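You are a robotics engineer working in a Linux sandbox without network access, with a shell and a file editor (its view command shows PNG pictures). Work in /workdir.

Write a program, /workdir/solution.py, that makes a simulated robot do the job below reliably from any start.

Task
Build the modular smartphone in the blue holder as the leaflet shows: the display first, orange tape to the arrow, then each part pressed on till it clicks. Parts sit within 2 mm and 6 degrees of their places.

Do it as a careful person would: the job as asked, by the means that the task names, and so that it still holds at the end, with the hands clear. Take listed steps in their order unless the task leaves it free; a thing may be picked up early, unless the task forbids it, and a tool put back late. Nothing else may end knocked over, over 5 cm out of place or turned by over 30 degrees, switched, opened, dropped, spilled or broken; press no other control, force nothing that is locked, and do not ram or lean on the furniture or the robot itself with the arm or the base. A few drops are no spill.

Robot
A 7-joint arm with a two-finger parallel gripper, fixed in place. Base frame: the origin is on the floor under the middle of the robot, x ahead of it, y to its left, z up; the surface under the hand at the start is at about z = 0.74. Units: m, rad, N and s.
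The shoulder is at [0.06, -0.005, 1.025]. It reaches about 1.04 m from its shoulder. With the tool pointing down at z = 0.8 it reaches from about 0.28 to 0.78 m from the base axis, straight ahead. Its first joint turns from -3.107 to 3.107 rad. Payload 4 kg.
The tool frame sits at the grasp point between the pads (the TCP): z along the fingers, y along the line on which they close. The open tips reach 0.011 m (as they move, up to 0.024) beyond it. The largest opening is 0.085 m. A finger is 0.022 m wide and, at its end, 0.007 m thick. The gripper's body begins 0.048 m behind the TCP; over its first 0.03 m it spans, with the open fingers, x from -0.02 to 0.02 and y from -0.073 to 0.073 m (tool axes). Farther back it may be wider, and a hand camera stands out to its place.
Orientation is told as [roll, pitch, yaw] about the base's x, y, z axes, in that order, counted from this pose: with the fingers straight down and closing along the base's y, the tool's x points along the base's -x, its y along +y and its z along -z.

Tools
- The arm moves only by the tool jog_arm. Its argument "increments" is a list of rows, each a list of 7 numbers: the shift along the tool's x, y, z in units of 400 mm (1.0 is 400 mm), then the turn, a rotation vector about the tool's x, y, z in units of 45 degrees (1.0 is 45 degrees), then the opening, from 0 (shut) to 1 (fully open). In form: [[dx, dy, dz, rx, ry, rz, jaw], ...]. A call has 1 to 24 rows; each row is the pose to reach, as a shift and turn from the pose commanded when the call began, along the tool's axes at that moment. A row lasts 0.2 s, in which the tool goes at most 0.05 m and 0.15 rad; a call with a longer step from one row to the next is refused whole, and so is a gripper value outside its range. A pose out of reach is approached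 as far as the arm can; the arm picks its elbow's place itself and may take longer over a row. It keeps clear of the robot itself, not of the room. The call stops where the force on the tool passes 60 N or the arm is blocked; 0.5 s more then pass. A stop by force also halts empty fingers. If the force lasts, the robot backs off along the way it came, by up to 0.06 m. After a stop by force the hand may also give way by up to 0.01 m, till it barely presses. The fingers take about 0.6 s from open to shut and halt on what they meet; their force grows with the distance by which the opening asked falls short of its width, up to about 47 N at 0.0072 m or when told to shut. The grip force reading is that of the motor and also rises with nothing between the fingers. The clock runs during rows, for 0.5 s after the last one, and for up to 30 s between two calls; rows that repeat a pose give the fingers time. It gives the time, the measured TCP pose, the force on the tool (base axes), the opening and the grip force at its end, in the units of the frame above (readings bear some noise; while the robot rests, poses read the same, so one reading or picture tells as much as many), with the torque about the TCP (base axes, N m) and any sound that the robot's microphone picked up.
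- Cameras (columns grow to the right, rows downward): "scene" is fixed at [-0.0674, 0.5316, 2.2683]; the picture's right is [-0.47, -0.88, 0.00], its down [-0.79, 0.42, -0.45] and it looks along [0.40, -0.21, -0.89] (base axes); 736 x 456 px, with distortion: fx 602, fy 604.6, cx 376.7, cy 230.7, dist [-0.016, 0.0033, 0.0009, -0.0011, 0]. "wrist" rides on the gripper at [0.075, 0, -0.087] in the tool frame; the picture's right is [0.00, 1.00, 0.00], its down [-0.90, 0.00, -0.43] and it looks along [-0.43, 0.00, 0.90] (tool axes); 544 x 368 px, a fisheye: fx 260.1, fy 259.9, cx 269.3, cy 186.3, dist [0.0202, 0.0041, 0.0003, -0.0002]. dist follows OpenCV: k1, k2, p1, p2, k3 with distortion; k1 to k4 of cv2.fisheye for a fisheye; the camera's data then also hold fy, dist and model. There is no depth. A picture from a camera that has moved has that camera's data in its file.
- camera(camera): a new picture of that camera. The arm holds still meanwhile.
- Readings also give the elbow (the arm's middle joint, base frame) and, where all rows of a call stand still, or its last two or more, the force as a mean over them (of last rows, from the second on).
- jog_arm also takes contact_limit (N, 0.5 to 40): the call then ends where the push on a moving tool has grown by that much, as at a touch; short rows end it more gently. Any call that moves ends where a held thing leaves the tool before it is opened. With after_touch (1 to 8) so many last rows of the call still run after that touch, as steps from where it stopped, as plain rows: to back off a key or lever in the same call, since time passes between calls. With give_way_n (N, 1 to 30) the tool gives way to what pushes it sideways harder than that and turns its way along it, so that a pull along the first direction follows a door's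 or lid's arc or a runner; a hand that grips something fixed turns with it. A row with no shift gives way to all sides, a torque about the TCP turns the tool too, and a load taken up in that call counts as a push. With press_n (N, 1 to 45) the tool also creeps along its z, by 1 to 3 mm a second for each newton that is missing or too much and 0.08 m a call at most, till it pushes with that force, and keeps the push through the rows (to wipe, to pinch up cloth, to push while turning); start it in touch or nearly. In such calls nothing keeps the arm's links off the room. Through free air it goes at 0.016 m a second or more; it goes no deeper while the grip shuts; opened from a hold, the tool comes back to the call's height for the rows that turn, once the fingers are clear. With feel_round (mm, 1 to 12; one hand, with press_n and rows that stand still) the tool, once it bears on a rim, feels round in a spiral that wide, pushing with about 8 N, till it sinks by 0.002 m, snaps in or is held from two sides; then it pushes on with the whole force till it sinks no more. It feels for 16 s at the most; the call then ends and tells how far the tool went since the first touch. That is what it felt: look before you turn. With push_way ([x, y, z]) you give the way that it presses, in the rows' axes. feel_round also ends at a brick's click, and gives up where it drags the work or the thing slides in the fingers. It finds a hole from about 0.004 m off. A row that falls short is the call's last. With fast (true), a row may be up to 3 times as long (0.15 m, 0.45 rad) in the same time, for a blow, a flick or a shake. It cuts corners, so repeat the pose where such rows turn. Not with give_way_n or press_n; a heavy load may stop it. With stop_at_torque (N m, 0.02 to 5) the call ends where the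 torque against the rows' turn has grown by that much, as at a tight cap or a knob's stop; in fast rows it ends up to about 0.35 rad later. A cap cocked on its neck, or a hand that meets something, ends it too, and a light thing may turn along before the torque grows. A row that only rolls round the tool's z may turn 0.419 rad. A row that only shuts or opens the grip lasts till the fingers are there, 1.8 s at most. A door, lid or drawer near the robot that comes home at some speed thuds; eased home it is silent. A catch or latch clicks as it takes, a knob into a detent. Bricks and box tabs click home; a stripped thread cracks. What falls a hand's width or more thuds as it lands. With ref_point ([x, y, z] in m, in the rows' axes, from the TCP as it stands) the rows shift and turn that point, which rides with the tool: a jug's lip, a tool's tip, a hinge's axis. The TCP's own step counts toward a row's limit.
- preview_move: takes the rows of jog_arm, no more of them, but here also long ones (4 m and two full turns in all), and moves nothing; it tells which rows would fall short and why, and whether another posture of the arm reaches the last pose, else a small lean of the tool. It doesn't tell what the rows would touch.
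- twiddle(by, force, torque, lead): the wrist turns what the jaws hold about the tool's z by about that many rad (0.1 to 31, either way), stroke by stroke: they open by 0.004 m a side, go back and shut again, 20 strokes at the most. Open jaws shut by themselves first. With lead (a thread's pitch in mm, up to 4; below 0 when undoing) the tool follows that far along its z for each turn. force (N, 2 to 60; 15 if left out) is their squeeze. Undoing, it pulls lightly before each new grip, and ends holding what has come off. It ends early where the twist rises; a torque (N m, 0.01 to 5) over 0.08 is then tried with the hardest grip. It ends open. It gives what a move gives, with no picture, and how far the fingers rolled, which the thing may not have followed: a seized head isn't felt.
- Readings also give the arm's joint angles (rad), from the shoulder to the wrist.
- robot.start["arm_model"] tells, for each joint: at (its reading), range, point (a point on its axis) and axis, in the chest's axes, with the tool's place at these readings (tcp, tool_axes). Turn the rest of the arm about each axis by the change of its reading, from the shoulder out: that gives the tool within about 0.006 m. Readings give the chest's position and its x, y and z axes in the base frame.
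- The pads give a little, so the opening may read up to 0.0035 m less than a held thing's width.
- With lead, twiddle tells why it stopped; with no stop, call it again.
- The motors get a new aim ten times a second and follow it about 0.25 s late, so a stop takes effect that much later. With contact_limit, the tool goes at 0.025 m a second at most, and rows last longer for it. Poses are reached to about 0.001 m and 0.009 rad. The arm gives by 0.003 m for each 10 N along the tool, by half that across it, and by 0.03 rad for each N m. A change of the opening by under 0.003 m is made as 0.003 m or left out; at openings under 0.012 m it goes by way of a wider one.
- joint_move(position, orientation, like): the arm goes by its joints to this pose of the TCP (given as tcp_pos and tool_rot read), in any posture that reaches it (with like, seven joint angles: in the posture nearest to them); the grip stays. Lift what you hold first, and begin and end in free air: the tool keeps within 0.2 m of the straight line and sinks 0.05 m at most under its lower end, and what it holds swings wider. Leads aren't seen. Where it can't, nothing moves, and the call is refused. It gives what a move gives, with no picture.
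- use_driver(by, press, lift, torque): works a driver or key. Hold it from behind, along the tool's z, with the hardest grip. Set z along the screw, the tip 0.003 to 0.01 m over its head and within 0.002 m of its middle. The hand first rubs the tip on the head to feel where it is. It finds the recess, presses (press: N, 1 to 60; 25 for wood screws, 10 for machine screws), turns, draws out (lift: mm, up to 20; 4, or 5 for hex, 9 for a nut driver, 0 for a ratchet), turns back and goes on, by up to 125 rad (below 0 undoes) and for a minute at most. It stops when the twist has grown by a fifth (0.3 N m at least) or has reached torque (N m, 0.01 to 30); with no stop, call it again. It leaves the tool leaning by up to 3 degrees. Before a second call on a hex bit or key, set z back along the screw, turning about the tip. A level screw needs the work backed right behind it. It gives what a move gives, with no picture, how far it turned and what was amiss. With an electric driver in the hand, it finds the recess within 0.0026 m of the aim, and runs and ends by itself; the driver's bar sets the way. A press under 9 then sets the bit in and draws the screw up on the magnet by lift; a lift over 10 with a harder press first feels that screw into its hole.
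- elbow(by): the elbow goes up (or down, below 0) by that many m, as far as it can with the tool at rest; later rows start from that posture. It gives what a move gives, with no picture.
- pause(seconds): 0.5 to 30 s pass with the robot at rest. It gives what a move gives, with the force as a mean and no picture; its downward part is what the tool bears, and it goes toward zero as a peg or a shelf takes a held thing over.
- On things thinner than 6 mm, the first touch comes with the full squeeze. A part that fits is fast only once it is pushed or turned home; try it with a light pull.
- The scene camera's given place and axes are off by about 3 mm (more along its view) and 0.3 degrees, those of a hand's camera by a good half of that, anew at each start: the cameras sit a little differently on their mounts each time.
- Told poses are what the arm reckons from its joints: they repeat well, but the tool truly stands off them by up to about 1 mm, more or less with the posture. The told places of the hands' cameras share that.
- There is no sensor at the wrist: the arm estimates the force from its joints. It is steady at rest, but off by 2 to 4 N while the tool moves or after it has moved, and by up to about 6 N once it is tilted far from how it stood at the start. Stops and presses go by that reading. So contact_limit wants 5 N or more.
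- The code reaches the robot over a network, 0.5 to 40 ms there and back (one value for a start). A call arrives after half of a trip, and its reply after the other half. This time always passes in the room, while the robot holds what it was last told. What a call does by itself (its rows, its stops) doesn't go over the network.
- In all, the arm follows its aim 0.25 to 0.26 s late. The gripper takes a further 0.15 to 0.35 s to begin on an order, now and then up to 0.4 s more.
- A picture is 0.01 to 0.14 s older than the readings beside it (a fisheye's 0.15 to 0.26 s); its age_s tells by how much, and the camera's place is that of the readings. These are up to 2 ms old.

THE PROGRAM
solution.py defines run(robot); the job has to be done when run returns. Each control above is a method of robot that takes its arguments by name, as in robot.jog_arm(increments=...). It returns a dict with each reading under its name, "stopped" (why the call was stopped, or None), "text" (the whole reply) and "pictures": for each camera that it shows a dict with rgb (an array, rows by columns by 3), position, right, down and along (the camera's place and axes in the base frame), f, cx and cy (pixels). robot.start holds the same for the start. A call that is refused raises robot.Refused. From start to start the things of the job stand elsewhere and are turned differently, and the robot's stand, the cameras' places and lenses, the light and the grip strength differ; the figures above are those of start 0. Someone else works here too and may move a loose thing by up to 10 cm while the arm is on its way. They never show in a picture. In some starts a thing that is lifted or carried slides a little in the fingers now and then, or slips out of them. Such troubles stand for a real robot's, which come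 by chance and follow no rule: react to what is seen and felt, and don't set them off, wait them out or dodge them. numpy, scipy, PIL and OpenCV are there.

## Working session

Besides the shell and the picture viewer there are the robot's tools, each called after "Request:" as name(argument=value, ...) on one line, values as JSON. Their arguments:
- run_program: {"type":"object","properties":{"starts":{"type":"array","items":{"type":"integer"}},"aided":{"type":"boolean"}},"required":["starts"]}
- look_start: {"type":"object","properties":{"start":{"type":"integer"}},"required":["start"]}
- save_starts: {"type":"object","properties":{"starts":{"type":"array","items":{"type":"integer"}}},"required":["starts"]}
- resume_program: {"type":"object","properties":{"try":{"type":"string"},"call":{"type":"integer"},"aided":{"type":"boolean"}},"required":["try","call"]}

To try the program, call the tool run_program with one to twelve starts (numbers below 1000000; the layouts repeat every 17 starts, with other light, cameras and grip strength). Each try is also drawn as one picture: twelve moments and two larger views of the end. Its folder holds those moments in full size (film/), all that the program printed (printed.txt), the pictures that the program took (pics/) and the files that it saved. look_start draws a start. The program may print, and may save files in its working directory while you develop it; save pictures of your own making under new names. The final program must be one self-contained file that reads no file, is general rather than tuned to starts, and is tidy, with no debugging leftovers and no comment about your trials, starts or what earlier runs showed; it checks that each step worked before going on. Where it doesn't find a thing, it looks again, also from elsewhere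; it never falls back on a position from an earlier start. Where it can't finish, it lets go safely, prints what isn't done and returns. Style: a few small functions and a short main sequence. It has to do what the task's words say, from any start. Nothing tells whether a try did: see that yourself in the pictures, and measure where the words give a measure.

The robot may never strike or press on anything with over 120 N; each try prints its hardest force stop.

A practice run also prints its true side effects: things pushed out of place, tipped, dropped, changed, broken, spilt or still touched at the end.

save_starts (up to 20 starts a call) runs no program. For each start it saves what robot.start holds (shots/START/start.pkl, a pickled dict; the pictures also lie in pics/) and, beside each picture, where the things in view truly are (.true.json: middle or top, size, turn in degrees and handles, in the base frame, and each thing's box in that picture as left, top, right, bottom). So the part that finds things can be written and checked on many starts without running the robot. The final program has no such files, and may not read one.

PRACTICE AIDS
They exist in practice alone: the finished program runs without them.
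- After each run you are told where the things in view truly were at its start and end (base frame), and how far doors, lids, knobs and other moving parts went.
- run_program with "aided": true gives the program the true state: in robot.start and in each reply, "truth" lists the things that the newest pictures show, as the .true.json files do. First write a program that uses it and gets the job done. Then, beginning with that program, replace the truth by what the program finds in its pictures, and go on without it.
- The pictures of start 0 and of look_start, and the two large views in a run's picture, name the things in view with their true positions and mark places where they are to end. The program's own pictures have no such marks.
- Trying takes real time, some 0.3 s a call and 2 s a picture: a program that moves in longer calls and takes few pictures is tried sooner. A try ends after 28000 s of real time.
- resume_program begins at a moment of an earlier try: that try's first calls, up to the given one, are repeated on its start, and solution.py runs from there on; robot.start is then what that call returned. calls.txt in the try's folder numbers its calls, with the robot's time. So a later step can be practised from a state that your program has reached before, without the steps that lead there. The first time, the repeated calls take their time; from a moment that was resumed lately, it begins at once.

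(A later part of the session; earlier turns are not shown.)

Request:
run_program(starts=[18,23,29,31], aided=true)

```text
start 18: the program ran to its end; ended at 982 s after 739 calls; force stops 1, the hardest at 60 N; side effects: none; picture: runs/019_start18/film.png
truly, at the start (base frame, m): display module middle [0.468, 0.382, 0.753], turned -89.0 degrees; core frame middle [0.563, 0.383, 0.754], turned -89.0 degrees; speaker module middle [0.458, 0.005, 0.755], turned -82.0 degrees; charging port module middle [0.465, -0.046, 0.755], turned -82.0 degrees; vibration motor middle [0.472, -0.098, 0.755], turned -82.0 degrees; module bracket middle [0.653, -0.125, 0.754], turned -82.0 degrees; logic board middle [0.47, 0.268, 0.753], turned -89.0 degrees; processor shield middle [0.48, -0.149, 0.754], turned -82.0 degrees; radio shield middle [0.512, 0.013, 0.754], turned -82.0 degrees; sim holder middle [0.52, -0.038, 0.754], turned -82.0 degrees; wide camera middle [0.527, -0.09, 0.754], turned -82.0 degrees; zoom camera middle [0.534, -0.141, 0.754], turned -82.0 degrees; earpiece module middle [0.567, 0.021, 0.754], turned -82.0 degrees; slim battery middle [0.565, 0.269, 0.755], turned -89.0 degrees; charging coil middle [0.66, 0.27, 0.754], turned -89.0 degrees; teal back shell middle [0.658, 0.384, 0.755], turned -89.0 degrees
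truly, at the end (base frame, m): display module middle [0.585, 0.145, 0.757], turned -90.0 degrees; core frame middle [0.585, 0.145, 0.761], turned -90.0 degrees; module bracket middle [0.585, 0.199, 0.766], turned -90.0 degrees; logic board middle [0.48, 0.151, 0.741], turned -27.0 degrees; processor shield middle [0.48, -0.149, 0.754], turned -82.0 degrees; radio shield middle [0.512, 0.013, 0.754], turned -82.0 degrees; sim holder middle [0.52, -0.038, 0.754], turned -82.0 degrees; wide camera middle [0.527, -0.09, 0.754], turned -82.0 degrees; zoom camera middle [0.534, -0.141, 0.754], turned -82.0 degrees; earpiece module middle [0.567, 0.021, 0.754], turned -82.0 degrees; slim battery middle [0.565, 0.269, 0.755], turned -89.0 degrees; charging coil middle [0.66, 0.27, 0.754], turned -89.0 degrees; teal back shell middle [0.658, 0.384, 0.755], turned -89.0 degrees; camera bezel middle [0.642, -0.047, 0.754], turned -82.0 degrees; lens ring middle [0.686, 0.085, 0.742], turned -94.0 degrees; lens ring middle [0.517, 0.105, 0.742], turned -12.0 degrees
Stopped: the logic board could not be fitted. Not fitted: logic board, SIM holder, radio shield, processor shield, earpiece, zoom camera, wide camera, battery, charging coil, back shell, camera bezel, first lens ring, second lens ring
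calls 739 clicks 5 last logic board real 686 cpu 82

start 23: the program ran to its end; ended at 864 s after 726 calls; force stops 0; side effects: none; picture: runs/019_start23/film.png
truly, at the start (base frame, m): display module middle [0.534, 0.496, 0.753], turned -91.0 degrees; core frame middle [0.629, 0.494, 0.754], turned -91.0 degrees; speaker module middle [0.542, 0.113, 0.755], turned -89.0 degrees; charging port module middle [0.543, 0.061, 0.755], turned -89.0 degrees; vibration motor middle [0.543, 0.009, 0.755], turned -89.0 degrees; module bracket middle [0.719, -0.041, 0.754], turned -89.0 degrees; logic board middle [0.532, 0.382, 0.753], turned -91.0 degrees; processor shield middle [0.544, -0.043, 0.754], turned -89.0 degrees; radio shield middle [0.597, 0.113, 0.754], turned -89.0 degrees; sim holder middle [0.598, 0.061, 0.754], turned -89.0 degrees; wide camera middle [0.598, 0.009, 0.754], turned -89.0 degrees; zoom camera middle [0.599, -0.043, 0.754], turned -89.0 degrees; earpiece module middle [0.652, 0.114, 0.754], turned -89.0 degrees; slim battery middle [0.627, 0.38, 0.755], turned -91.0 degrees; charging coil middle [0.722, 0.378, 0.754], turned -91.0 degrees; teal back shell middle [0.724, 0.492, 0.755], turned -91.0 degrees
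truly, at the end (base frame, m): core frame middle [0.685, 0.245, 0.761], turned -90.0 degrees; module bracket middle [0.685, 0.299, 0.766], turned -90.0 degrees; logic board middle [0.685, 0.202, 0.763], turned -90.0 degrees; processor shield middle [0.544, -0.046, 0.754], turned -89.0 degrees; radio shield middle [0.597, 0.111, 0.754], turned -89.0 degrees; sim holder middle [0.576, 0.244, 0.746], turned 160.0 degrees; wide camera middle [0.598, 0.007, 0.754], turned -89.0 degrees; zoom camera middle [0.599, -0.045, 0.754], turned -89.0 degrees; earpiece module middle [0.652, 0.112, 0.754], turned -89.0 degrees; slim battery middle [0.629, 0.381, 0.755], turned -91.0 degrees; charging coil middle [0.723, 0.38, 0.754], turned -91.0 degrees; teal back shell middle [0.725, 0.493, 0.755], turned -91.0 degrees; camera bezel middle [0.717, 0.035, 0.754], turned -89.0 degrees; lens ring middle [0.513, 0.167, 0.742], turned -95.0 degrees; lens ring middle [0.519, 0.23, 0.742], turned 40.0 degrees; housing parts board middle [0.63, 0.455, 0.749], turned -91.0 degrees
Stopped: row 1 steps farther than a row can; nothing moved. Not fitted: SIM holder, radio shield, processor shield, earpiece, zoom camera, wide camera, battery, charging coil, back shell, camera bezel, first lens ring, second lens ring
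calls 725 clicks 6 last SIM holder real 671 cpu 103

start 29: the program ran to its end; ended at 1592 s after 1365 calls; force stops 0; side effects: none; picture: runs/019_start29/film.png
truly, at the start (base frame, m): display module middle [0.556, 0.438, 0.753], turned -87.0 degrees; core frame middle [0.651, 0.443, 0.754], turned -87.0 degrees; speaker module middle [0.552, 0.079, 0.755], turned -101.0 degrees; charging port module middle [0.542, 0.028, 0.755], turned -101.0 degrees; vibration motor middle [0.532, -0.023, 0.755], turned -101.0 degrees; module bracket middle [0.694, -0.108, 0.754], turned -101.0 degrees; logic board middle [0.561, 0.324, 0.753], turned -87.0 degrees; processor shield middle [0.522, -0.074, 0.754], turned -101.0 degrees; sim holder middle [0.596, 0.017, 0.754], turned -101.0 degrees; wide camera middle [0.586, -0.034, 0.754], turned -101.0 degrees; zoom camera middle [0.576, -0.085, 0.754], turned -101.0 degrees; earpiece module middle [0.66, 0.058, 0.754], turned -101.0 degrees; slim battery middle [0.656, 0.329, 0.755], turned -87.0 degrees; charging coil middle [0.751, 0.333, 0.754], turned -87.0 degrees; teal back shell middle [0.746, 0.447, 0.755], turned -87.0 degrees; camera bezel middle [0.709, -0.031, 0.754], turned -101.0 degrees
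truly, at the end (base frame, m): display module middle [0.685, 0.195, 0.757], turned -90.0 degrees; core frame middle [0.685, 0.195, 0.761], turned -90.0 degrees; teal back shell middle [0.685, 0.195, 0.766], turned -90.0 degrees; camera bezel middle [0.694, 0.14, 0.773], turned -90.0 degrees; lens ring middle [0.701, 0.14, 0.777], turned -34.0 degrees; lens ring middle [0.803, 0.156, 0.742], turned 177.0 degrees; module parts board middle [0.629, -0.016, 0.748], turned -101.0 degrees; phone leaflet middle [0.939, 0.195, 0.873], turned -90.0 degrees; housing parts board middle [0.653, 0.403, 0.749], turned -87.0 degrees; spares board middle [0.66, -0.275, 0.749], turned -90.0 degrees
Stopped: row 1 steps farther than a row can; nothing moved. Not fitted: first lens ring, second lens ring
calls 1364 clicks 16 last first lens ring real 1262 cpu 149

start 31: the program ran to its end; ended at 1552 s after 1271 calls; force stops 1, the hardest at 60 N; side effects: none; picture: runs/019_start31/film.png
truly, at the start (base frame, m): display module middle [0.515, 0.447, 0.753], turned -90.0 degrees; core frame middle [0.61, 0.447, 0.754], turned -90.0 degrees; speaker module middle [0.539, 0.092, 0.755], turned -108.0 degrees; charging port module middle [0.523, 0.042, 0.755], turned -108.0 degrees; vibration motor middle [0.507, -0.007, 0.755], turned -108.0 degrees; module bracket middle [0.657, -0.111, 0.754], turned -108.0 degrees; logic board middle [0.515, 0.333, 0.753], turned -90.0 degrees; processor shield middle [0.491, -0.057, 0.754], turned -108.0 degrees; radio shield middle [0.592, 0.074, 0.754], turned -108.0 degrees; sim holder middle [0.575, 0.025, 0.754], turned -108.0 degrees; wide camera middle [0.559, -0.024, 0.754], turned -108.0 degrees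; zoom camera middle [0.543, -0.074, 0.754], turned -108.0 degrees; earpiece module middle [0.644, 0.057, 0.754], turned -108.0 degrees; slim battery middle [0.61, 0.333, 0.755], turned -90.0 degrees; charging coil middle [0.705, 0.333, 0.754], turned -90.0 degrees; teal back shell middle [0.705, 0.447, 0.755], turned -90.0 degrees
truly, at the end (base frame, m): display module middle [0.635, 0.195, 0.757], turned -90.0 degrees; core frame middle [0.635, 0.195, 0.761], turned -90.0 degrees; module bracket middle [0.635, 0.249, 0.766], turned -90.0 degrees; logic board middle [0.635, 0.153, 0.763], turned -90.0 degrees; processor shield middle [0.65, 0.165, 0.766], turned -90.0 degrees; radio shield middle [0.633, 0.165, 0.766], turned -89.0 degrees; sim holder middle [0.618, 0.165, 0.766], turned -90.0 degrees; zoom camera middle [0.525, 0.196, 0.742], turned 68.0 degrees; earpiece module middle [0.619, 0.14, 0.766], turned -90.0 degrees; slim battery middle [0.61, 0.333, 0.755], turned -90.0 degrees; charging coil middle [0.705, 0.333, 0.754], turned -90.0 degrees; teal back shell middle [0.705, 0.447, 0.755], turned -90.0 degrees; camera bezel middle [0.681, -0.037, 0.754], turned -108.0 degrees; module parts board middle [0.605, -0.012, 0.748], turned -108.0 degrees; housing parts board middle [0.61, 0.407, 0.749], turned -90.0 degrees; phone leaflet middle [0.883, 0.175, 0.873], turned -89.0 degrees
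Stopped: the zoom camera could not be fitted. Not fitted: zoom camera, wide camera, battery, charging coil, back shell, camera bezel, first lens ring, second lens ring
calls 1271 clicks 10 last zoom camera real 1087 cpu 138
```

```bash
cd /workdir; cut -c1-210 runs/019_start18/trace.txt | sed -n 1,200p | awk 'NR<=400' | grep -v "^    *press F5" | head -120
```

```text
   press F7 -> 1.2 | [-0.2 0.2 3. ]1 [-0.2 0.2 1.2]0 [0.9 0.2 1.2]4 [0.8 0.2 1.2]7 [0.9 0.3 1.2]10 [-0.7 -0.7 1.1]1
  calibrate [584.6 145.5 754.7] y-89.9 t0 mount [ 0.4  1.3 -0.7] [-0.19, -0.2, 0.09]
  survey 
== display #74 t=87
   inspect #74 at [468. 383. 752.] -> 0.75 [467.1 382.4 751.7] y-89.0 t0 err [-0.9  0.4 -1.3] y-0.0 (tilt 0)
   plan [467, 382, 767]@[0, 271] -> [585, 146, 772]@[0, 270] w60 
   take True e [-0.   0.1 -0. ] w 60.1 F 19
   carry True w 60.1 F 20
   inspect #116 at [585. 146. 756.] -> 0.77 [584.4 145.6 755.7] y-90.1 t0 err [-0.6  0.6 -1.3] y-0.1 (tilt 0)
== core frame #125 t=148
   inspect #125 at [563. 385. 753.] -> 0.72 [562.1 383.9 752.7] y-89.0 t0 err [-0.9  0.9 -1.3] y-0.0 (tilt 0)
   plan [562, 384, 768]@[0, 271] -> [585, 146, 775]@[0, 270] w60 
   take True e [ 0.1 -0.2  0. ] w 60.1 F 23
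   carry True w 60.1 F 23
     press F6 -> 2.1 | [-0.1 -0.2 4.9]2 [-0.1 -0.  3.6]1 [0.2 -0.2 2.3]3 [0.4 -0.1 2.2]6 [0.5 -0.1 2.1]9 [0.1 -0.  2.4]2
     #177 put_in/press_home/press t=215  snap [584.9 145.3 784.5] [-0.6, 3.3, 24.0]
     press F48 -> 0.5 | [0.4 -0.  2. ]13 [0.3 -0.1 1.9]16 [0.2 -0.1 1.8]19 [0.4 -0.  1.5]22 [-0.2 -0.2 0.5]24 [-0.3 -0.3 1. ]1
== vibration motor #179 t=217
   inspect #179 at [473. -97. 751.] -> 0.82 [471.9 -96.8 753.5] y162.5 t0 err [-0.1  1.2 -1.5] y64.5 (tilt 0)
   plan [472, -97, 778]@[0, 150] -> [566, 200, 787]@[0, 180] w12 
   take True e [0.1 0.2 0. ] w 11.9 F 47
   carry True w 11.9 F 46
     #211 install/put_in/press t=256  snap [566.1 199.5 787.1] [-0.5, 1.8, 8.9]
    press F42 -> -0.2 | [0.1 -0.2 0.8]4 [-0.  0.1 0.8]6 [-0.9 0. -0.2]8 [-0.7 0. -0.2]0
== charging port #214 t=260
   inspect #214 at [466. -46. 752.] -> 0.83 [464.5 -45.4 753.6] y-81.7 t0 err [-0.5  0.6 -1.4] y0.3 (tilt 0)
   plan [465, -45, 778]@[0, 188] -> [582, 200, 787]@[0, 180] w16 
   take True e [-0.   0.4  0.1] w 15.8 F 46
   carry True w 15.8 F 46
     #250 install/put_in/press t=305  snap [582.9 199.4 787.1] [0.4, 3.9, 10.0]
    press F42 -> -0.2 | [0.1 -0.3 1. ]5 [0. -0.6 0.9]8 [-0.2 -0.1 -0.2]10 [-0.1 -0.1 -0.2]3
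== speaker #253 t=309
   inspect #253 at [458.   6. 752.] -> 0.85 [457.3   6.2 753.6] y-171.4 t0 err [-0.7  1.2 -1.4] y-89.4 (tilt 0)
   plan [457, 6, 778]@[0, 189] -> [600, 200, 787]@[0, 180] w16 
   take True e [0.1 0.2 0.1] w 15.8 F 46
   carry True w 15.8 F 47
     #293 install/put_in/press t=354  snap [601.  199.5 787.2] [1.6, 0.8, 25.8]
    press F42 -> -0.1 | [0.5 -0.  1. ]14 [0.4 -0.1 0.9]16 [0.4 -0.  0.9]20 [0.5 -0.  0.8]24 [-0.1 -0. -0.1]25 [-0.3 -0.2 0.2]0
== module bracket #296 t=358
    rival_mark 0.21
   inspect #296 at [ 654. -123.  752.] -> 0.67 [ 652.1 -123.5  752.7] y98.2 t0 err [-0.9  1.5 -1.3] y0.2 (tilt 0)
   plan [652, -124, 775]@[0, 188] -> [584, 200, 788]@[0, 180] w18 
   take True e [-0.7  0.1  0.9] w 18.2 F 46
   carry True w 18.2 F 46
     #335 install/put_in/press t=415  snap [583.8 199.7 786.9] [-0.8, 0.6, 11.0]
    press F42 -> -1.6 | [0.1 0.5 -0.4]6 [-0.1 0.4 -0.5]8 [-0.5 0.2 -1.6]11 [-0.5 0.2 -1.5]3
== logic board #338 t=418
    rival_mark 0.00
   inspect #338 at [470. 269. 752.] -> 0.58 [468.6 268.3 750.7] y-89.1 t180 err [-1.4  0.3 -2.3] y-0.1 (tilt 0)
   plan [468, 297, 770]@[57, 91] -> [451, 157, 784]@[-47, 335] w52 ASIDE
   take True e [ 0.1 -0.2  0.1] w 52.1 F 23
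   carry True w 52.1 F 24
   press F4 -> -0.1 | [0.3 -0.1 2.5]5 [0.2 0. 2.5]5 [0.2 -0.1 1.7]6 [0.2 0. 0.3]5 [0.4 -0.1 -0.1]6 [0.3 0. -0.1]6
    rival_mark 0.00
   inspect #384 at [475. 146. 760.] -> 0.72 [456.3 152.7 739.7] y-25.6 t180 
   plan [430, 165, 759]@[57, 154] -> [451, 157, 784]@[-47, 335] w52 ASIDE
   take True e [ 0.2 -0.1  0.9] w 52.1 F 23
   carry False w 52.1 F 23
    rival_mark 0.00
   inspect #419 at [431. 150. 752.] -> 0.16 [491.8 127.5 756.2] y-149.0 t180 err [-4.2  9.5 12.2] y41.0 (tilt 174)
    rival_mark 0.00
   inspect #428 at [496. 119. 742.] -> 0.77 [495.8 119.2 741.8] y169.6 t172 err [-0.2  1.2 -2.2] y-0.4 (tilt 174)
   plan [489, 84, 759]@[57, 260] -> [452, 156, 797]@[-47, 335] w41 ASIDE
   take True e [-0.5 -0.1  2.2] w 40.9 F 21
   carry True w 40.9 F 21
   press F4 -> -0.4 | [0.1 -0.2 3.8]4 [0.2 -0.3 2.9]3 [0.3 -0.1 1.7]3 [-0.9 0.  0.8]3 [0.4 0.6 -0.4]3 [0.4 0.7 -0.4]3
    rival_mark 0.00
   inspect #462 at [475. 146. 766.] -> 0.60 [455.8 152.  740.2] y-110.2 t0 err [-1.2  0.  -0.8] y-0.2 (tilt 0)
   plan [456, 152, 760]@[0, 250] -> [585, 103, 781]@[0, 270] w52 
   take False e [1.2 0.1 3.8] w 48.5 F 1
   inspect #482 at [456. 152. 740.] -> 0.72 [457.5 152.  740.2] y-111.0 t0 err [-0.5  0.  -0.8] y-0.0 (tilt 0)
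   plan [458, 152, 760]@[0, 249] -> [585, 103, 781]@[0, 270] w52 
   take False e [1.2 0.1 3.6] w 48.5 F 1
   inspect #511 at [458. 152. 740.] -> 0.74 [458.8 152.1 740.1] y-111.6 t0 err [-1.2  0.1 -0.9] y-0.6 (tilt 0)
   plan [459, 152, 762]@[0, 158] -> [475, 146, 763]@[0, 245] w41 ASIDE
   take True e [ 0.3 -0.2  1.6] w 39.6 F 14
   carry True w 39.6 F 13
   press F4 -> -1.3 | [0.1 0.3 1.9]0 [0.1 0.5 0.9]0 [-0.1 -0.8 1.1]0 [0. 0.2 0. ]1 [0.  0.3 -1.3]1 [0.1 0.3 -1.2]1
   inspect #554 at [475. 146. 742.] -> 0.73 [474.5 145.9 740.2] y-24.9 t0 err [-0.5  0.9 -0.8] y0.1 (tilt 0)
   plan [474, 146, 760]@[0, 335] -> [585, 103, 781]@[0, 270] w52 
   take True e [ 0.6 -0.1  2.6] w 49.5 F 17
     #581 install/carry t=745 stopped in row 2: the held thing left the tool; the commanded pose is now the measured one  [474.9 146.2 780.3] [-0.5, 2.0, 0.4]
   carry False w 38.3 F 0
   inspect #583 at [474. 147. 752.] -> 0.73 [474.6 145.7 740.3] y-25.0 t0 err [-1.4  0.7 -0.7] y0.0 (tilt 0)
   plan [475, 146, 760]@[0, 335] -> [585, 103, 781]@[0, 270] w52 
     #605 install/take t=778 stopped in row 3: the held thing left the tool; the commanded pose is now the measured one  [476.6 146.  764.5] [2.0, 2.9, 2.5]
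   take False e [1.4 0.4 4.7] w 45.9 F 0
   inspect #607 at [475. 146. 740.] -> 0.73 [475.  146.4 740. ] y-25.5 t0 err [-1.   0.4 -1. ] y-0.5 (tilt 0)
   plan [475, 146, 759]@[0, 335] -> [585, 103, 781]@[0, 270] w52 
   take True e [1.  1.4 3.2] w 49.5 F 18
     #627 install/carry t=812 stopped in row 3: the held thing left the tool; the commanded pose is now the measured one  [475.4 146.5 785.1] [2.1, 3.2, -1.0]
   carry False w 49.2 F 0
   inspect #629 at [475. 147. 752.] -> 0.74 [476.1 147.3 740.1] y-25.8 t0 err [-0.9  0.3 -0.9] y0.2 (tilt 0)
   plan [476, 147, 760]@[0, 334] -> [585, 103, 781]@[0, 270] w52 
   take True e [0.5 0.6 1.8] w 50.5 F 13
     #654 install/carry t=848 stopped in row 4: the held thing left the tool; the commanded pose is now the measured one  [476.5 147.6 794.1] [-0.6, 1.9, -1.3]
   carry False w 46.9 F 0
   inspect #656 at [476. 148. 752.] -> 0.72 [477.1 149.8 740.1] y-26.3 t0 err [-0.9  0.8 -0.9] y-0.3 (tilt 0)
   plan [477, 150, 760]@[0, 334] -> [585, 103, 781]@[0, 270] w52 
   take True e [0.3 0.8 2.8] w 50.2 F 16
     #675 install/carry t=880 stopped in row 3: the held thing left the tool; the commanded pose is now the measured one  [477.5 150.1 786.1] [2.6, 3.1, -0.3]
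   carry False w 46.9 F 0
   inspect #677 at [477. 150. 752.] -> 0.75 [477.6 150.5 740.3] y-26.4 t0 err [-0.4  0.5 -0.7] y-0.4 (tilt 0)
   plan [478, 150, 760]@[0, 334] -> [585, 103, 781]@[0, 270] w52 
   take False e [ 0.2 -0.8  4.2] w 46.5 F 1
   inspect #694 at [478. 150. 740.] -> 0.71 [478.5 151.  740.2] y-26.7 t0 err [-0.5  1.  -0.8] y0.3 (tilt 0)
   plan [478, 151, 760]@[0, 333] -> [585, 103, 781]@[0, 270] w52 
     #715 install/take t=943 stopped in row 1: the force on the tool passed its limit at 60 N (the readings are from after the stop); the commanded pose is now the measured one  [479.5 151.6 764.3] [1.2, 3.1, 5
   take False e [0.5 0.7 4.6] w 46.9 F 0
   inspect #717 at [478. 151. 740.] -> 0.75 [478.5 151.2 740. ] y-27.0 t0 err [-0.5  0.2 -1. ] y-0.0 (tilt 0)
   plan [479, 151, 760]@[0, 333] -> [585, 103, 781]@[0, 270] w52 
   take True e [0.6 0.1 2.8] w 50.2 F 16
     #735 install/carry t=976 stopped in row 3: the held thing left the tool; the commanded pose is now the measured one  [478.6 151.3 786.5] [-0.8, 3.1, -0.2]
   carry False w 46.9 F 0
```

```bash
cd /workdir && wc -l src/*.py dev/wrap.py dev/P.py && cat src/a_geometry.py src/e_hand.py
```

```text
  113 src/a_geometry.py
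  134 src/b_pictures.py
  231 src/c_shapes.py
   35 src/d_parts.py
  103 src/e_hand.py
   84 src/f_holder.py
  134 src/g_bench.py
   98 src/h_grips.py
  130 src/i_task.py
   71 dev/wrap.py
   45 dev/P.py
 1178 total
import numpy as np
import cv2
from collections import namedtuple
from itertools import islice, product
from scipy.optimize import least_squares
from scipy.spatial import cKDTree
from scipy.spatial.distance import cdist
from scipy.spatial.transform import Rotation as Rot

# ---------------------------------------------------------------- geometry

MM = 0.001
OPEN = 0.085
TABLE, MAT, STAND = 0.740, 0.745, 0.752
UP = np.array([0.0, 0.0, 1.0])
STILL = np.zeros(3)
TOOL_DOWN = np.diag([-1.0, 1.0, -1.0])
SHOULDER = np.array([0.06, -0.005, 1.025])
WRIST_BEHIND_TCP, EASY_REACH, FULL_REACH = 0.3095, 0.702, 0.726
CAMERA_AT = np.array([0.0751, 0.0, -0.0874])
CAMERA_AXES = np.array([[0, 1, 0], [-0.90283, 0, -0.43], [-0.43, 0, 0.90283]]).T


class Pose(namedtuple('Pose', 'centre axes')):
    """Where a thing is: its middle, and its own axes as columns."""

    def place(self, points):
        return self.centre + points @ self.axes.T

    def moved(self, shift, turn=STILL):
        return Pose(self.centre + shift, Rot.from_rotvec(turn).as_matrix() @ self.axes)

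    def carrying(self, inner):
        """The pose of a thing whose pose within this one is given."""
        return Pose(self.place(inner.centre), self.axes @ inner.axes)

    def within(self, outer):
        return Pose((self.centre - outer.centre) @ outer.axes, outer.axes.T @ self.axes)

    def turn_to(self, other):
        return Rot.from_matrix(other.axes @ self.axes.T).as_rotvec()

    @property
    def yaw(self):
        return heading(self.axes[:, 0])

    @property
    def tilt(self):
        return np.arccos(np.clip(self.axes[2, 2], -1, 1))


def about(axis, angle):
    return Rot.from_euler(axis, angle).as_matrix()


def tool_axes(angles):
    return Rot.from_euler('xyz', angles).as_matrix() @ TOOL_DOWN


def tool_angles(tool):
    """Roll, pitch and yaw, the yaw counted so that the wrist gets there without winding up."""
    roll, pitch, yaw = Rot.from_matrix(tool.axes @ TOOL_DOWN).as_euler('xyz')
    away = heading(tool.centre - SHOULDER)
    return np.array([roll, pitch, away + (yaw - away) % (2 * np.pi)])


def wrap(angle, period=2 * np.pi):
    return (angle + period / 2) % period - period / 2


def heading(vector):
    return np.arctan2(vector[1], vector[0])


def at_height(p, z):
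    return np.array([p[0], p[1], z])


def apart(p, q):
    """Horizontal distance."""
    return np.linalg.norm((p - q)[..., :2], axis=-1)


def grid(*ranges):
    return np.stack(np.meshgrid(*ranges), -1).reshape(-1, len(ranges))


def tip_reach(opening):
    """How far the fingertips stand out beyond the TCP at this opening."""
    return np.sqrt(0.0575 ** 2 - (opening / 2 - 0.0055) ** 2) - 0.033


def hand_hull(opening):
    """The corners of the fingertips, the knuckles and the wrist with its camera, in the tool's axes."""
    tips, knuckles = opening / 2 + 0.007, opening / 3 + 0.045
    return np.vstack([grid([-0.011, 0.011], [-tips, tips], [tip_reach(opening)]),
                      grid([-0.02, 0.02], [-knuckles, knuckles], [-0.05]),
                      grid([-0.045, 0.095], [-0.035, 0.035], [-0.085])])


def box(size):
    return grid(*[[-0.5, 0.5]] * 3) * size


def strain(tool):
    """0 for a pose within easy reach, up to 1 with the arm nearly stretched, 9 or more out of reach."""
    wound = abs(tool_angles(tool)[2] - heading(tool.centre - SHOULDER) - np.pi)
    wrist = tool.place(-WRIST_BEHIND_TCP * UP)
    cramped = apart(wrist, SHOULDER) < (0.23 if wrist[2] > SHOULDER[2] else 0.3)
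    stretch = max(0, (np.linalg.norm(wrist - SHOULDER) - EASY_REACH) / (FULL_REACH - EASY_REACH))
    return stretch + 9 * (wound > 2.5 or cramped or stretch > 1)


# ---------------------------------------------------------------- the hand

class Unfinished(Exception):
    """The job cannot be carried on."""


class Hand:
    """Moves the tool by base-frame poses, takes pictures, and keeps the latest readings."""

    def __init__(self, robot):
        self.robot, self.reply = robot, robot.start
        self.opening, self.clicks = OPEN, 0
        self.mount, self.gains, self.offsets = np.zeros(6), None, []

    @property
    def pose(self):
        offset = np.mean(self.offsets, 0) if self.offsets else 0
        return Pose(np.array(self.reply['tcp_pos']) + offset, tool_axes(self.reply['tool_rot']))

    @property
    def push(self):
        return self.reply['wrist_force'][2]

    def holds(self, width):
        return self.reply['grasp_force'] > 4 and -4 * MM < self.reply['gripper_width'] - width < 1.5 * MM

    def note(self, reply):
        """Keep a reply and count its clicks; False if its move was stopped."""
        self.reply = reply
        self.clicks += 'snap' in str(reply.get('heard'))
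        return not reply['stopped']

    def look(self):
        self.note(self.robot.pause(seconds=0.5))
        data = self.robot.camera(camera='wrist')['pictures']['wrist']
        if self.gains is None:
            self.gains = white_balance(data['rgb'])
        picture = Picture(data, self.mount, self.gains, self.reply['gripper_width'])
        self.offsets.append(picture.tool.centre - self.reply['tcp_pos'])
        return picture

    def jog(self, steps, **options):
        """Run (shift, turn) steps, given in base axes from the present pose; False if they were stopped."""
        axes = self.pose.axes
        rows = [[*(shift @ axes / 0.4), *(turn @ axes / (np.pi / 4)), self.opening / OPEN] for shift, turn in steps]
        return self.note(self.robot.jog_arm(increments=np.array(rows).tolist(), **options))

    def set_opening(self, opening):
        self.opening = float(np.clip(opening, 0, OPEN))
        self.jog([(STILL, STILL)] * 3)

    def go(self, goal, step=0.04, **options):
        """Move in a straight line, by so much a row; False if the move was stopped."""
        for _ in range(8):
            now = self.pose
            shift, start, swing = goal.centre - now.centre, tool_angles(now), tool_angles(goal) - tool_angles(now)
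            count = int(max(np.linalg.norm(shift) / step, np.abs(swing).sum() / 0.14)) + 1
            shares = np.minimum(np.arange(1, min(count + 1, 24) + 1) / count, 1)
            steps = [(shift * s, now.turn_to(Pose(None, tool_axes(start + swing * s)))) for s in shares]
            if not self.jog(steps, **options):
                return False
            if count <= 24 and np.linalg.norm(goal.centre - self.pose.centre) < 4 * MM and np.abs(self.pose.turn_to(goal)).max() < 0.03:
                return True
        return False

    def settle(self, goal):
        """Take up the joints' slack till the tool stands at the goal, or bears on something."""
        rest = self.push
        for _ in range(7):
            shift, turn = goal.centre - self.pose.centre, self.pose.turn_to(goal)
            if np.abs(shift).max() < 0.4 * MM and np.abs(turn).max() < 0.007 or self.push > rest + 7:
                break
            self.jog([(0.8 * shift, 0.6 * turn * (np.abs(turn) > 0.004))])

    def rise(self, height):
        """Go straight up till the TCP is at least this high."""
        now = self.pose
        return now.centre[2] > height - 2 * MM or self.go(Pose(at_height(now.centre, height), now.axes), step=0.012)

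    def press(self, goal, force, deepest=1.5 * MM):
        """Go down on a goal's line and push straight, against the arm's give, till a click, this force or this depth
        under the goal. Gives the height over the goal at which it ended, and eases off."""
        arms = [goal.centre - SHOULDER, goal.centre - self.reply['elbow']]
        bends = [np.cross(arm, UP) / 1300 for arm in arms]
        give = sum(np.cross(bend, arm) for bend, arm in zip(bends, arms)) + 0.0003 * UP
        rest, clicks, aim, load = self.push, self.clicks, self.pose.centre[2], 0
        stride = give[2] * min(4, force / 2)
        for _ in range(60):
            height, push = self.pose.centre[2], self.push - rest
            if push > force or height < goal.centre[2] - deepest or self.clicks > clicks:
                break
            aim -= stride
            more = (max(0, (height - aim - stride / 2) / give[2]) if push > 2.5 else 0) - load
            shift = -give * more if load + more else 0.5 * (goal.centre - self.pose.centre)
            load += more
            if not self.jog([(at_height(shift, -stride), -sum(bends) * more)] * 2):
                break
        height = self.pose.centre[2]
        if not self.reply['stopped']:
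            self.jog([(at_height(give * load, max(height - aim, 0)), sum(bends) * load)] * 2)
        return height - goal.centre[2]
```

```bash
cd /workdir && cat src/d_parts.py src/h_grips.py src/i_task.py
```

```text
# ---------------------------------------------------------------- the holder and the parts, as the leaflet shows them

HOLDER = Shape(16, Layer('blue', 170, 96, 6.4, top=8), Layer('black', 122, 48, 4.3, bottom=8, top=16),
               *(disc('grey', 6.25, u, v, top=9.1) for u, v in grid([-78, 78], [-41, 41])))
ARROW = grid([74.5, 76, 77.5], [-1.5, 0, 1.5], [0]) * MM
TAPE = Layer('orange', 14, 30, 0.3, 50)
RING = Shape(4, disc('black', 13.6), disc('light', 11.4), disc('glass', 8.2))

# seat: the place of the part's underside, in mm from the middle of the pad's top, u towards the arrow.
# across: the part's axis along which the jaws close. tips: the fingertips' height over its underside (mm).
Part = namedtuple('Part', 'name shape seat across tips turnable clicks', defaults=[True, True])
PARTS = [
    Part('display', Shape(2.7, Layer('black', 134, 60, 7), Layer('slate', 120, 50, 2), TAPE), (0, 0, 0), 1, -2, False, False),
    Part('core frame', Shape(4.6, Layer('grey', 134, 60, 7, top=2.3), TAPE, Layer('copper', 59, 9, 0.3, -10)), (0, 0, 2.7), 1, -1.5, False),
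    Part('vibration motor', Shape(6, disc('grey', 12), disc('red', 7.6)), (-54, -18, 5), 0, 3),
    Part('charging port', Shape(6, Layer('blue', 16, 14, 0.8), Layer('grey', 6.4, 8.4, 0.3, -4.8)), (-54, -2, 5), 0, 3, False),
    Part('speaker', Shape(6, Layer('black', 16, 16, 1.2)), (-54, 16, 5), 0, 3),
    Part('module bracket', Shape(5, Layer('grey', 18, 53.5, 0.5, bottom=3.5, top=4.8)), (-54, 0, 8), 0, 0.5),
    Part('logic board', Shape(3, Layer('green', 41, 52, 0.8, top=1.6), Layer('purple', 4, 6, 0.3, 12.8, 17),
                              Layer('red', 4, 6, 0.3, 12.8, -16), Layer('copper', 4, 6, 0.3, -12.8, -2)), (42.7, 0, 5), 1, -1, False),
    Part('SIM holder', Shape(5, Layer('grey', 12, 14, 0.8), Layer('gold', 8, 10, 0.3)), (29.9, -17, 7), 0, 2),
    Part('radio shield', Shape(5, Layer('copper', 12, 9, 0.8)), (29.9, -2, 7), 0, 2),
    Part('processor shield', Shape(5, Layer('grey', 12, 18, 0.8)), (29.9, 15, 7), 0, 2),
    Part('earpiece', Shape(5, Layer('red', 12, 16, 0.8), Layer('grey', 7, 12.5, 2)), (55.5, -16, 7), 0, 2),
    Part('zoom camera', Shape(5, Layer('gold', 12, 11, 0.8), disc('dark', 8.2)), (55.5, 1, 7), 0, 2),
    Part('wide camera', Shape(5, Layer('purple', 12, 14, 0.8), disc('dark', 9.4)), (55.5, 17, 7), 0, 2),
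    Part('battery', Shape(6, Layer('grey', 56, 42, 1), Layer('gold', 4, 41, 0.3, 26)), (-10, 0, 5), 1, 3, False),
    Part('charging coil', Shape(5, Layer('black', 40, 45.6, 0.5, bottom=3.5), disc('copper', 36.4), disc('dark', 15)), (-12, 0, 8), 1, 1.5),
    Part('back shell', Shape(10, Layer('teal', 134, 60, 7), disc('dark', 8.5, 55.5, 17), disc('dark', 8.5, 55.5, 1)), (0, 0, 5), 1, 3, False),
    Part('camera bezel', Shape(4, Layer('grey', 17, 33, 3, top=3), disc('dark', 9, 0, 8), disc('dark', 9, 0, -8)), (55.5, 9, 15), 0, -1),
    Part('first lens ring', RING, (55.5, 17, 18), 0, 1.2),
    Part('second lens ring', RING, (55.5, 1, 18), 0, 1.2),
]


# ---------------------------------------------------------------- planning grips

# A way to move a part: the tool's poses where it takes it and puts it, the width gripped, and whether it goes to its seat.
Way = namedtuple('Way', 'take put width seats')
FINGER_EDGE = 0.011
RIGHTING_UP, RIGHTING_DOWN = np.radians([57, -47])


def forward(yaw):
    """The level direction from the fingers to the camera."""
    return tool_axes([0, 0, yaw])[:, 0]


def grip_at(spot, yaw, pitch, width, behind):
    """The tool pose with the fingertips' lowest corners so far behind a spot, and level with it."""
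    axes = tool_axes([0, pitch, yaw])
    return Pose(spot - forward(yaw) * behind - axes @ [-FINGER_EDGE, 0, tip_reach(width)], axes)


def centred(pitch, gap):
    """How far behind a spot the fingertips' corners go for their middles, or edges so far over them, to be at it."""
    return min(FINGER_EDGE, gap / np.tan(pitch + 1e-6))


def grip_yaws(shape, pose, across):
    """The tool's yaws at which the jaws close along this axis of a part."""
    if shape.round and across < 2:
        level = abs(pose.axes[2, 2]) > 0.9
        return np.arange(12) * np.pi / 6 if level else heading(pose.axes[:, 2]) + np.array([0, np.pi])
    return heading(pose.axes[:, across]) + np.array([0.5, 1.5]) * np.pi if abs(pose.axes[2, across]) < 0.6 else []


def tip_spot(part, pose, tips):
    """The spot under a part's middle at which the fingertips are so high over its underside, yet off the ground."""
    bottom = pose.centre[2] - part.shape.half_height(pose.axes)
    return at_height(pose.centre, bottom + (tips if abs(bottom - STAND) < 2.5 * MM else max(tips, 0.3 * MM)))


def seat_ways(bench, part, pose):
    """Ways to take an upright part straight to its seat, with their costs."""
    shape, seat = part.shape, bench.seat(part)
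    width, length = shape.size[part.across], shape.size[1 - part.across]
    period = (np.pi / 2 if width == length else np.pi) if part.turnable else 2 * np.pi
    level = Pose(pose.centre, about('z', seat.yaw + wrap(pose.yaw - seat.yaw, period)))
    spot = tip_spot(part, pose, part.tips * MM)
    for yaw, pitch, along, flip in product(grip_yaws(shape, level, part.across), np.radians(np.arange(0, 56, 5)),
                                           [0, 0.15, 0.3, 0.38] if length > 0.1 else [0], [0, np.pi][:1 + part.turnable]):
        if shape.round:
            level = Pose(pose.centre, about('z', yaw + (1 - part.across) * np.pi / 2))
        take = grip_at(spot, yaw, pitch, width, centred(pitch, (0.5 if shape.round else 1.2) * MM) + along * length)
        put = Pose(seat.centre, seat.axes @ about('z', flip)).carrying(take.within(level))
        yield pitch + 2 * along + 0.1 * flip * (not shape.round), Way(take, put, width, True)


def aside_ways(bench, part, pose):
    """Ways to put a part on the free table, on the way turning it towards upright if the grip allows, with their costs."""
    shape, place = part.shape, bench.free_place()
    spot, away = tip_spot(part, pose, 0.5 * MM), heading(place - SHOULDER)
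    for across in (0, 2) if shape.round else range(3):
        width = shape.size[across]
        for yaw in grip_yaws(shape, pose, across) if 4.5 * MM < width < 0.07 else []:
            half = np.abs(forward(yaw) @ pose.axes) @ shape.size / 2
            facing = forward(yaw) @ pose.axes[:, 2]
            options = [(4, pitch, pitch, centred(pitch, MM)) for pitch in (0, 0.25, 0.5)]
            if facing > 0.6:
                options.append((1, 0, RIGHTING_UP, half + MM))
            elif facing < -0.6:
                options.append((1.3, 0, RIGHTING_DOWN, 2 * FINGER_EDGE - half - MM))
            elif pose.axes[2, 2] < -0.8:
                options.append((0.3 + 20 * half, RIGHTING_UP, RIGHTING_DOWN, -0.5 * MM if shape.round else half - 3 * MM))
            for (cost, pitch, end, behind), slant in product(options, np.radians([45, -45, 60, -60, 75, -75])):
                take = grip_at(spot, yaw, pitch, width, behind)
                axes = tool_axes([0, end, away + slant + np.pi * (end >= 0)])
                inner = pose.within(take)
                lowest = (np.vstack([inner.place(box(shape.size)), hand_hull(width)]) @ axes[2]).min()
                put = Pose(at_height(place - axes @ inner.centre, TABLE - lowest), axes)
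                next_take = grip_at(place, away + slant + np.pi, RIGHTING_UP, width, 0)
                yield cost + pitch + 0.1 * abs(slant) + bench.risk(next_take, width) / 9, Way(take, put, width, False)


def plan(bench, part, pose, failed):
    """The best way to move a part: in reach, with room for the fingers, and unlike the grips that have failed."""
    def cost(entry):
        own, (take, put, width, _) = entry
        prints = grid(np.linspace(-0.013, 0.013, 7), np.outer([-1, 1], width / 2 + np.array([4, 7, 10, 13]) * MM).ravel(), [0])
        prints = Pose(take.place(UP * tip_reach(width)), tool_axes([0, 0, tool_angles(take)[2]])).place(prints)
        prints[:, 2] = pose.centre[2] - part.shape.half_height(pose.axes)
        clutter = np.mean([picture.clutter(prints) for picture in bench.close])
        repeats = sum(apart(take.centre, other.centre) < 0.03 and abs(take.axes[:, 1] @ other.axes[:, 1]) > 0.9 for other in failed)
        wound = sum(abs(tool_angles(tool)[2] - 3.9) for tool in (take, put))
        return own + 3 * clutter + 2.5 * repeats + 0.05 * wound + sum(bench.risk(tool, width + 8 * MM) for tool in (take, put))

    ways = [*aside_ways(bench, part, pose), *(seat_ways(bench, part, pose) if pose.tilt < 0.2 else [])]
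    if not ways:
        raise Unfinished(f'the {part.name} lies so that it cannot be gripped')
    return min(ways, key=cost)[1]


# ---------------------------------------------------------------- fitting the parts

ATTEMPTS = 14
ON_RIM = 2.3 * MM


def take(hand, part, pose, way):
    """Grip a part; False if the fingers could not get round it or don't hold it."""
    top = pose.centre[2] + part.shape.half_height(pose.axes)
    depth = top - way.take.place(hand_hull(way.width))[:, 2].min()
    over = way.take.moved(UP * (depth + max(0.76 - top, 0) + 4 * MM))
    hand.opening = way.width + 8 * MM
    hand.go(Pose(at_height(over.centre, max(TRAVEL, over.centre[2])), over.axes))
    hand.go(over.moved(UP * 2 * MM), step=0.012)
    hand.settle(over)
    if hand.go(way.take.moved(UP * MM), step=1.2 * MM, contact_limit=7):
        hand.settle(way.take)
    elif hand.pose.centre[2] - way.take.centre[2] > depth - 1.5 * MM:
        return False
    hand.set_opening(way.width - (8 if part.tips > 0 else 4) * MM)
    return hand.holds(way.width)


def carry(bench, part, held, way):
    """Bring the held part, low over the bench, to just over where it is put; False if it was lost on the way."""
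    hand = bench.hand
    corners = np.vstack([held.place(box(part.shape.size)), hand_hull(way.width)])
    hang = max(-(corners @ tool.axes[2]).min() for tool in (way.take, way.put))
    if abs(way.take.tilt - way.put.tilt) > 0.1 or not way.seats:
        hang = np.linalg.norm(corners[:12], axis=1).max()
    height = bench.pad.centre[2] + max(0.018, part.seat[2] * MM + 0.008) + hang
    now = hand.pose
    stages = [(Pose(at_height(now.centre, max(height, now.centre[2] + 0.008)), now.axes), 0.012),
              (Pose(at_height(way.put.centre, height), way.put.axes), 0.02), (way.put.moved(UP * 0.008), 0.005)]
    for goal, step in stages:
        arrived = hand.go(goal, step) or hand.holds(way.width) and hand.go(goal, step)
        if not arrived or not hand.holds(way.width):
            return False
    hand.settle(way.put.moved(UP * 0.0075))
    return hand.holds(way.width)


def release(hand):
    hand.set_opening(hand.reply['gripper_width'] + 6 * MM)
    hand.rise(TRAVEL)


def press_home(bench, part):
    """Press the part that lies in its seat with the shut fingertips."""
    hand, seat = bench.hand, bench.seat(part)
    top = seat.centre + UP * (part.shape.layers[0].top * MM - part.shape.size[2] / 2)
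    goals = [grip_at(top, seat.yaw + side, pitch, 0, centred(pitch, 0.2 * MM)) for side, pitch in grid([0, np.pi], np.arange(0, 0.5, 0.1))]
    goal = min(goals, key=lambda tool: bench.risk(tool, 0) - tool.tilt + 0.01 * np.linalg.norm(hand.pose.turn_to(tool)))
    hand.opening = 0
    hand.go(Pose(at_height(goal.centre, TRAVEL), goal.axes))
    hand.go(goal.moved(UP * 0.01), step=0.01)
    hand.settle(goal.moved(UP * 0.007))
    if hand.press(goal, 6) < 4 * MM:
        hand.press(goal, 48)
    hand.rise(TRAVEL)


def put_in(bench, part, way):
    """Lower the held part into its seat and press it home."""
    hand, clicks = bench.hand, bench.hand.clicks
    height = hand.press(way.put, 5, deepest=MM)
    if part.tips > 0 and hand.clicks == clicks:
        height = hand.press(way.put, 42 if height < ON_RIM else 12, deepest=MM)
    release(hand)
    if part.clicks and hand.clicks == clicks and height < ON_RIM:
        press_home(bench, part)


def move(bench, part, pose, failed):
    """Take a part and put it in its seat, or aside; gives about where it is afterwards."""
    hand, way = bench.hand, plan(bench, part, pose, failed)
    if not take(hand, part, pose, way):
        failed.append(way.take)
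        release(hand)
        return pose.centre
    bench.emptied.append(pose.centre)
    offset = hand.pose.within(way.take).centre * [1, 0, 1]
    held = pose.within(way.take.carrying(Pose(offset, np.eye(3))))
    way = way._replace(put=way.put.carrying(Pose(offset, np.eye(3))))
    if not carry(bench, part, held, way):
        lost = at_height(hand.pose.place(held.centre), STAND)
        release(hand)
        return lost
    if way.seats:
        put_in(bench, part, way)
    else:
        hand.press(way.put.moved(UP * MM), 4, deepest=0)
        release(hand)
    return way.put.place(held.centre)


def sits(part, pose, seat):
    """Whether a part lies in its seat, though perhaps not yet pressed home."""
    inner = pose.within(seat)
    turn = 0 if part.shape.round else wrap(inner.yaw, np.pi if part.turnable else 2 * np.pi)
    return apart(inner.centre, STILL) < 1.6 * MM and abs(inner.centre[2]) < ON_RIM and abs(turn) < 0.08 and inner.tilt < 0.1


def install(bench, part):
    """Fit a part, from wherever it lies, till it is heard to click or, if it has no catch, seen to sit."""
    clicks, near, failed = bench.hand.clicks, None, []
    for _ in range(ATTEMPTS):
        pose = bench.locate(part, near)
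        if sits(part, pose, bench.seat(part)):
            if not part.clicks:
                return
            press_home(bench, part)
        if bench.hand.clicks == clicks:
            near = move(bench, part, pose, failed)
        if bench.hand.clicks > clicks:
            return
    raise Unfinished(f'the {part.name} could not be fitted')


def run(robot):
    hand, bench = Hand(robot), None
    try:
        bench = Bench(hand)
        for part in PARTS:
            install(bench, part)
            bench.fitted += 1
    except (Unfinished, robot.Refused) as problem:
        print(f'Stopped: {problem}. Not fitted:', ', '.join(part.name for part in PARTS[bench.fitted if bench else 0:]))
    release(hand)
    hand.rise(0.9)
```

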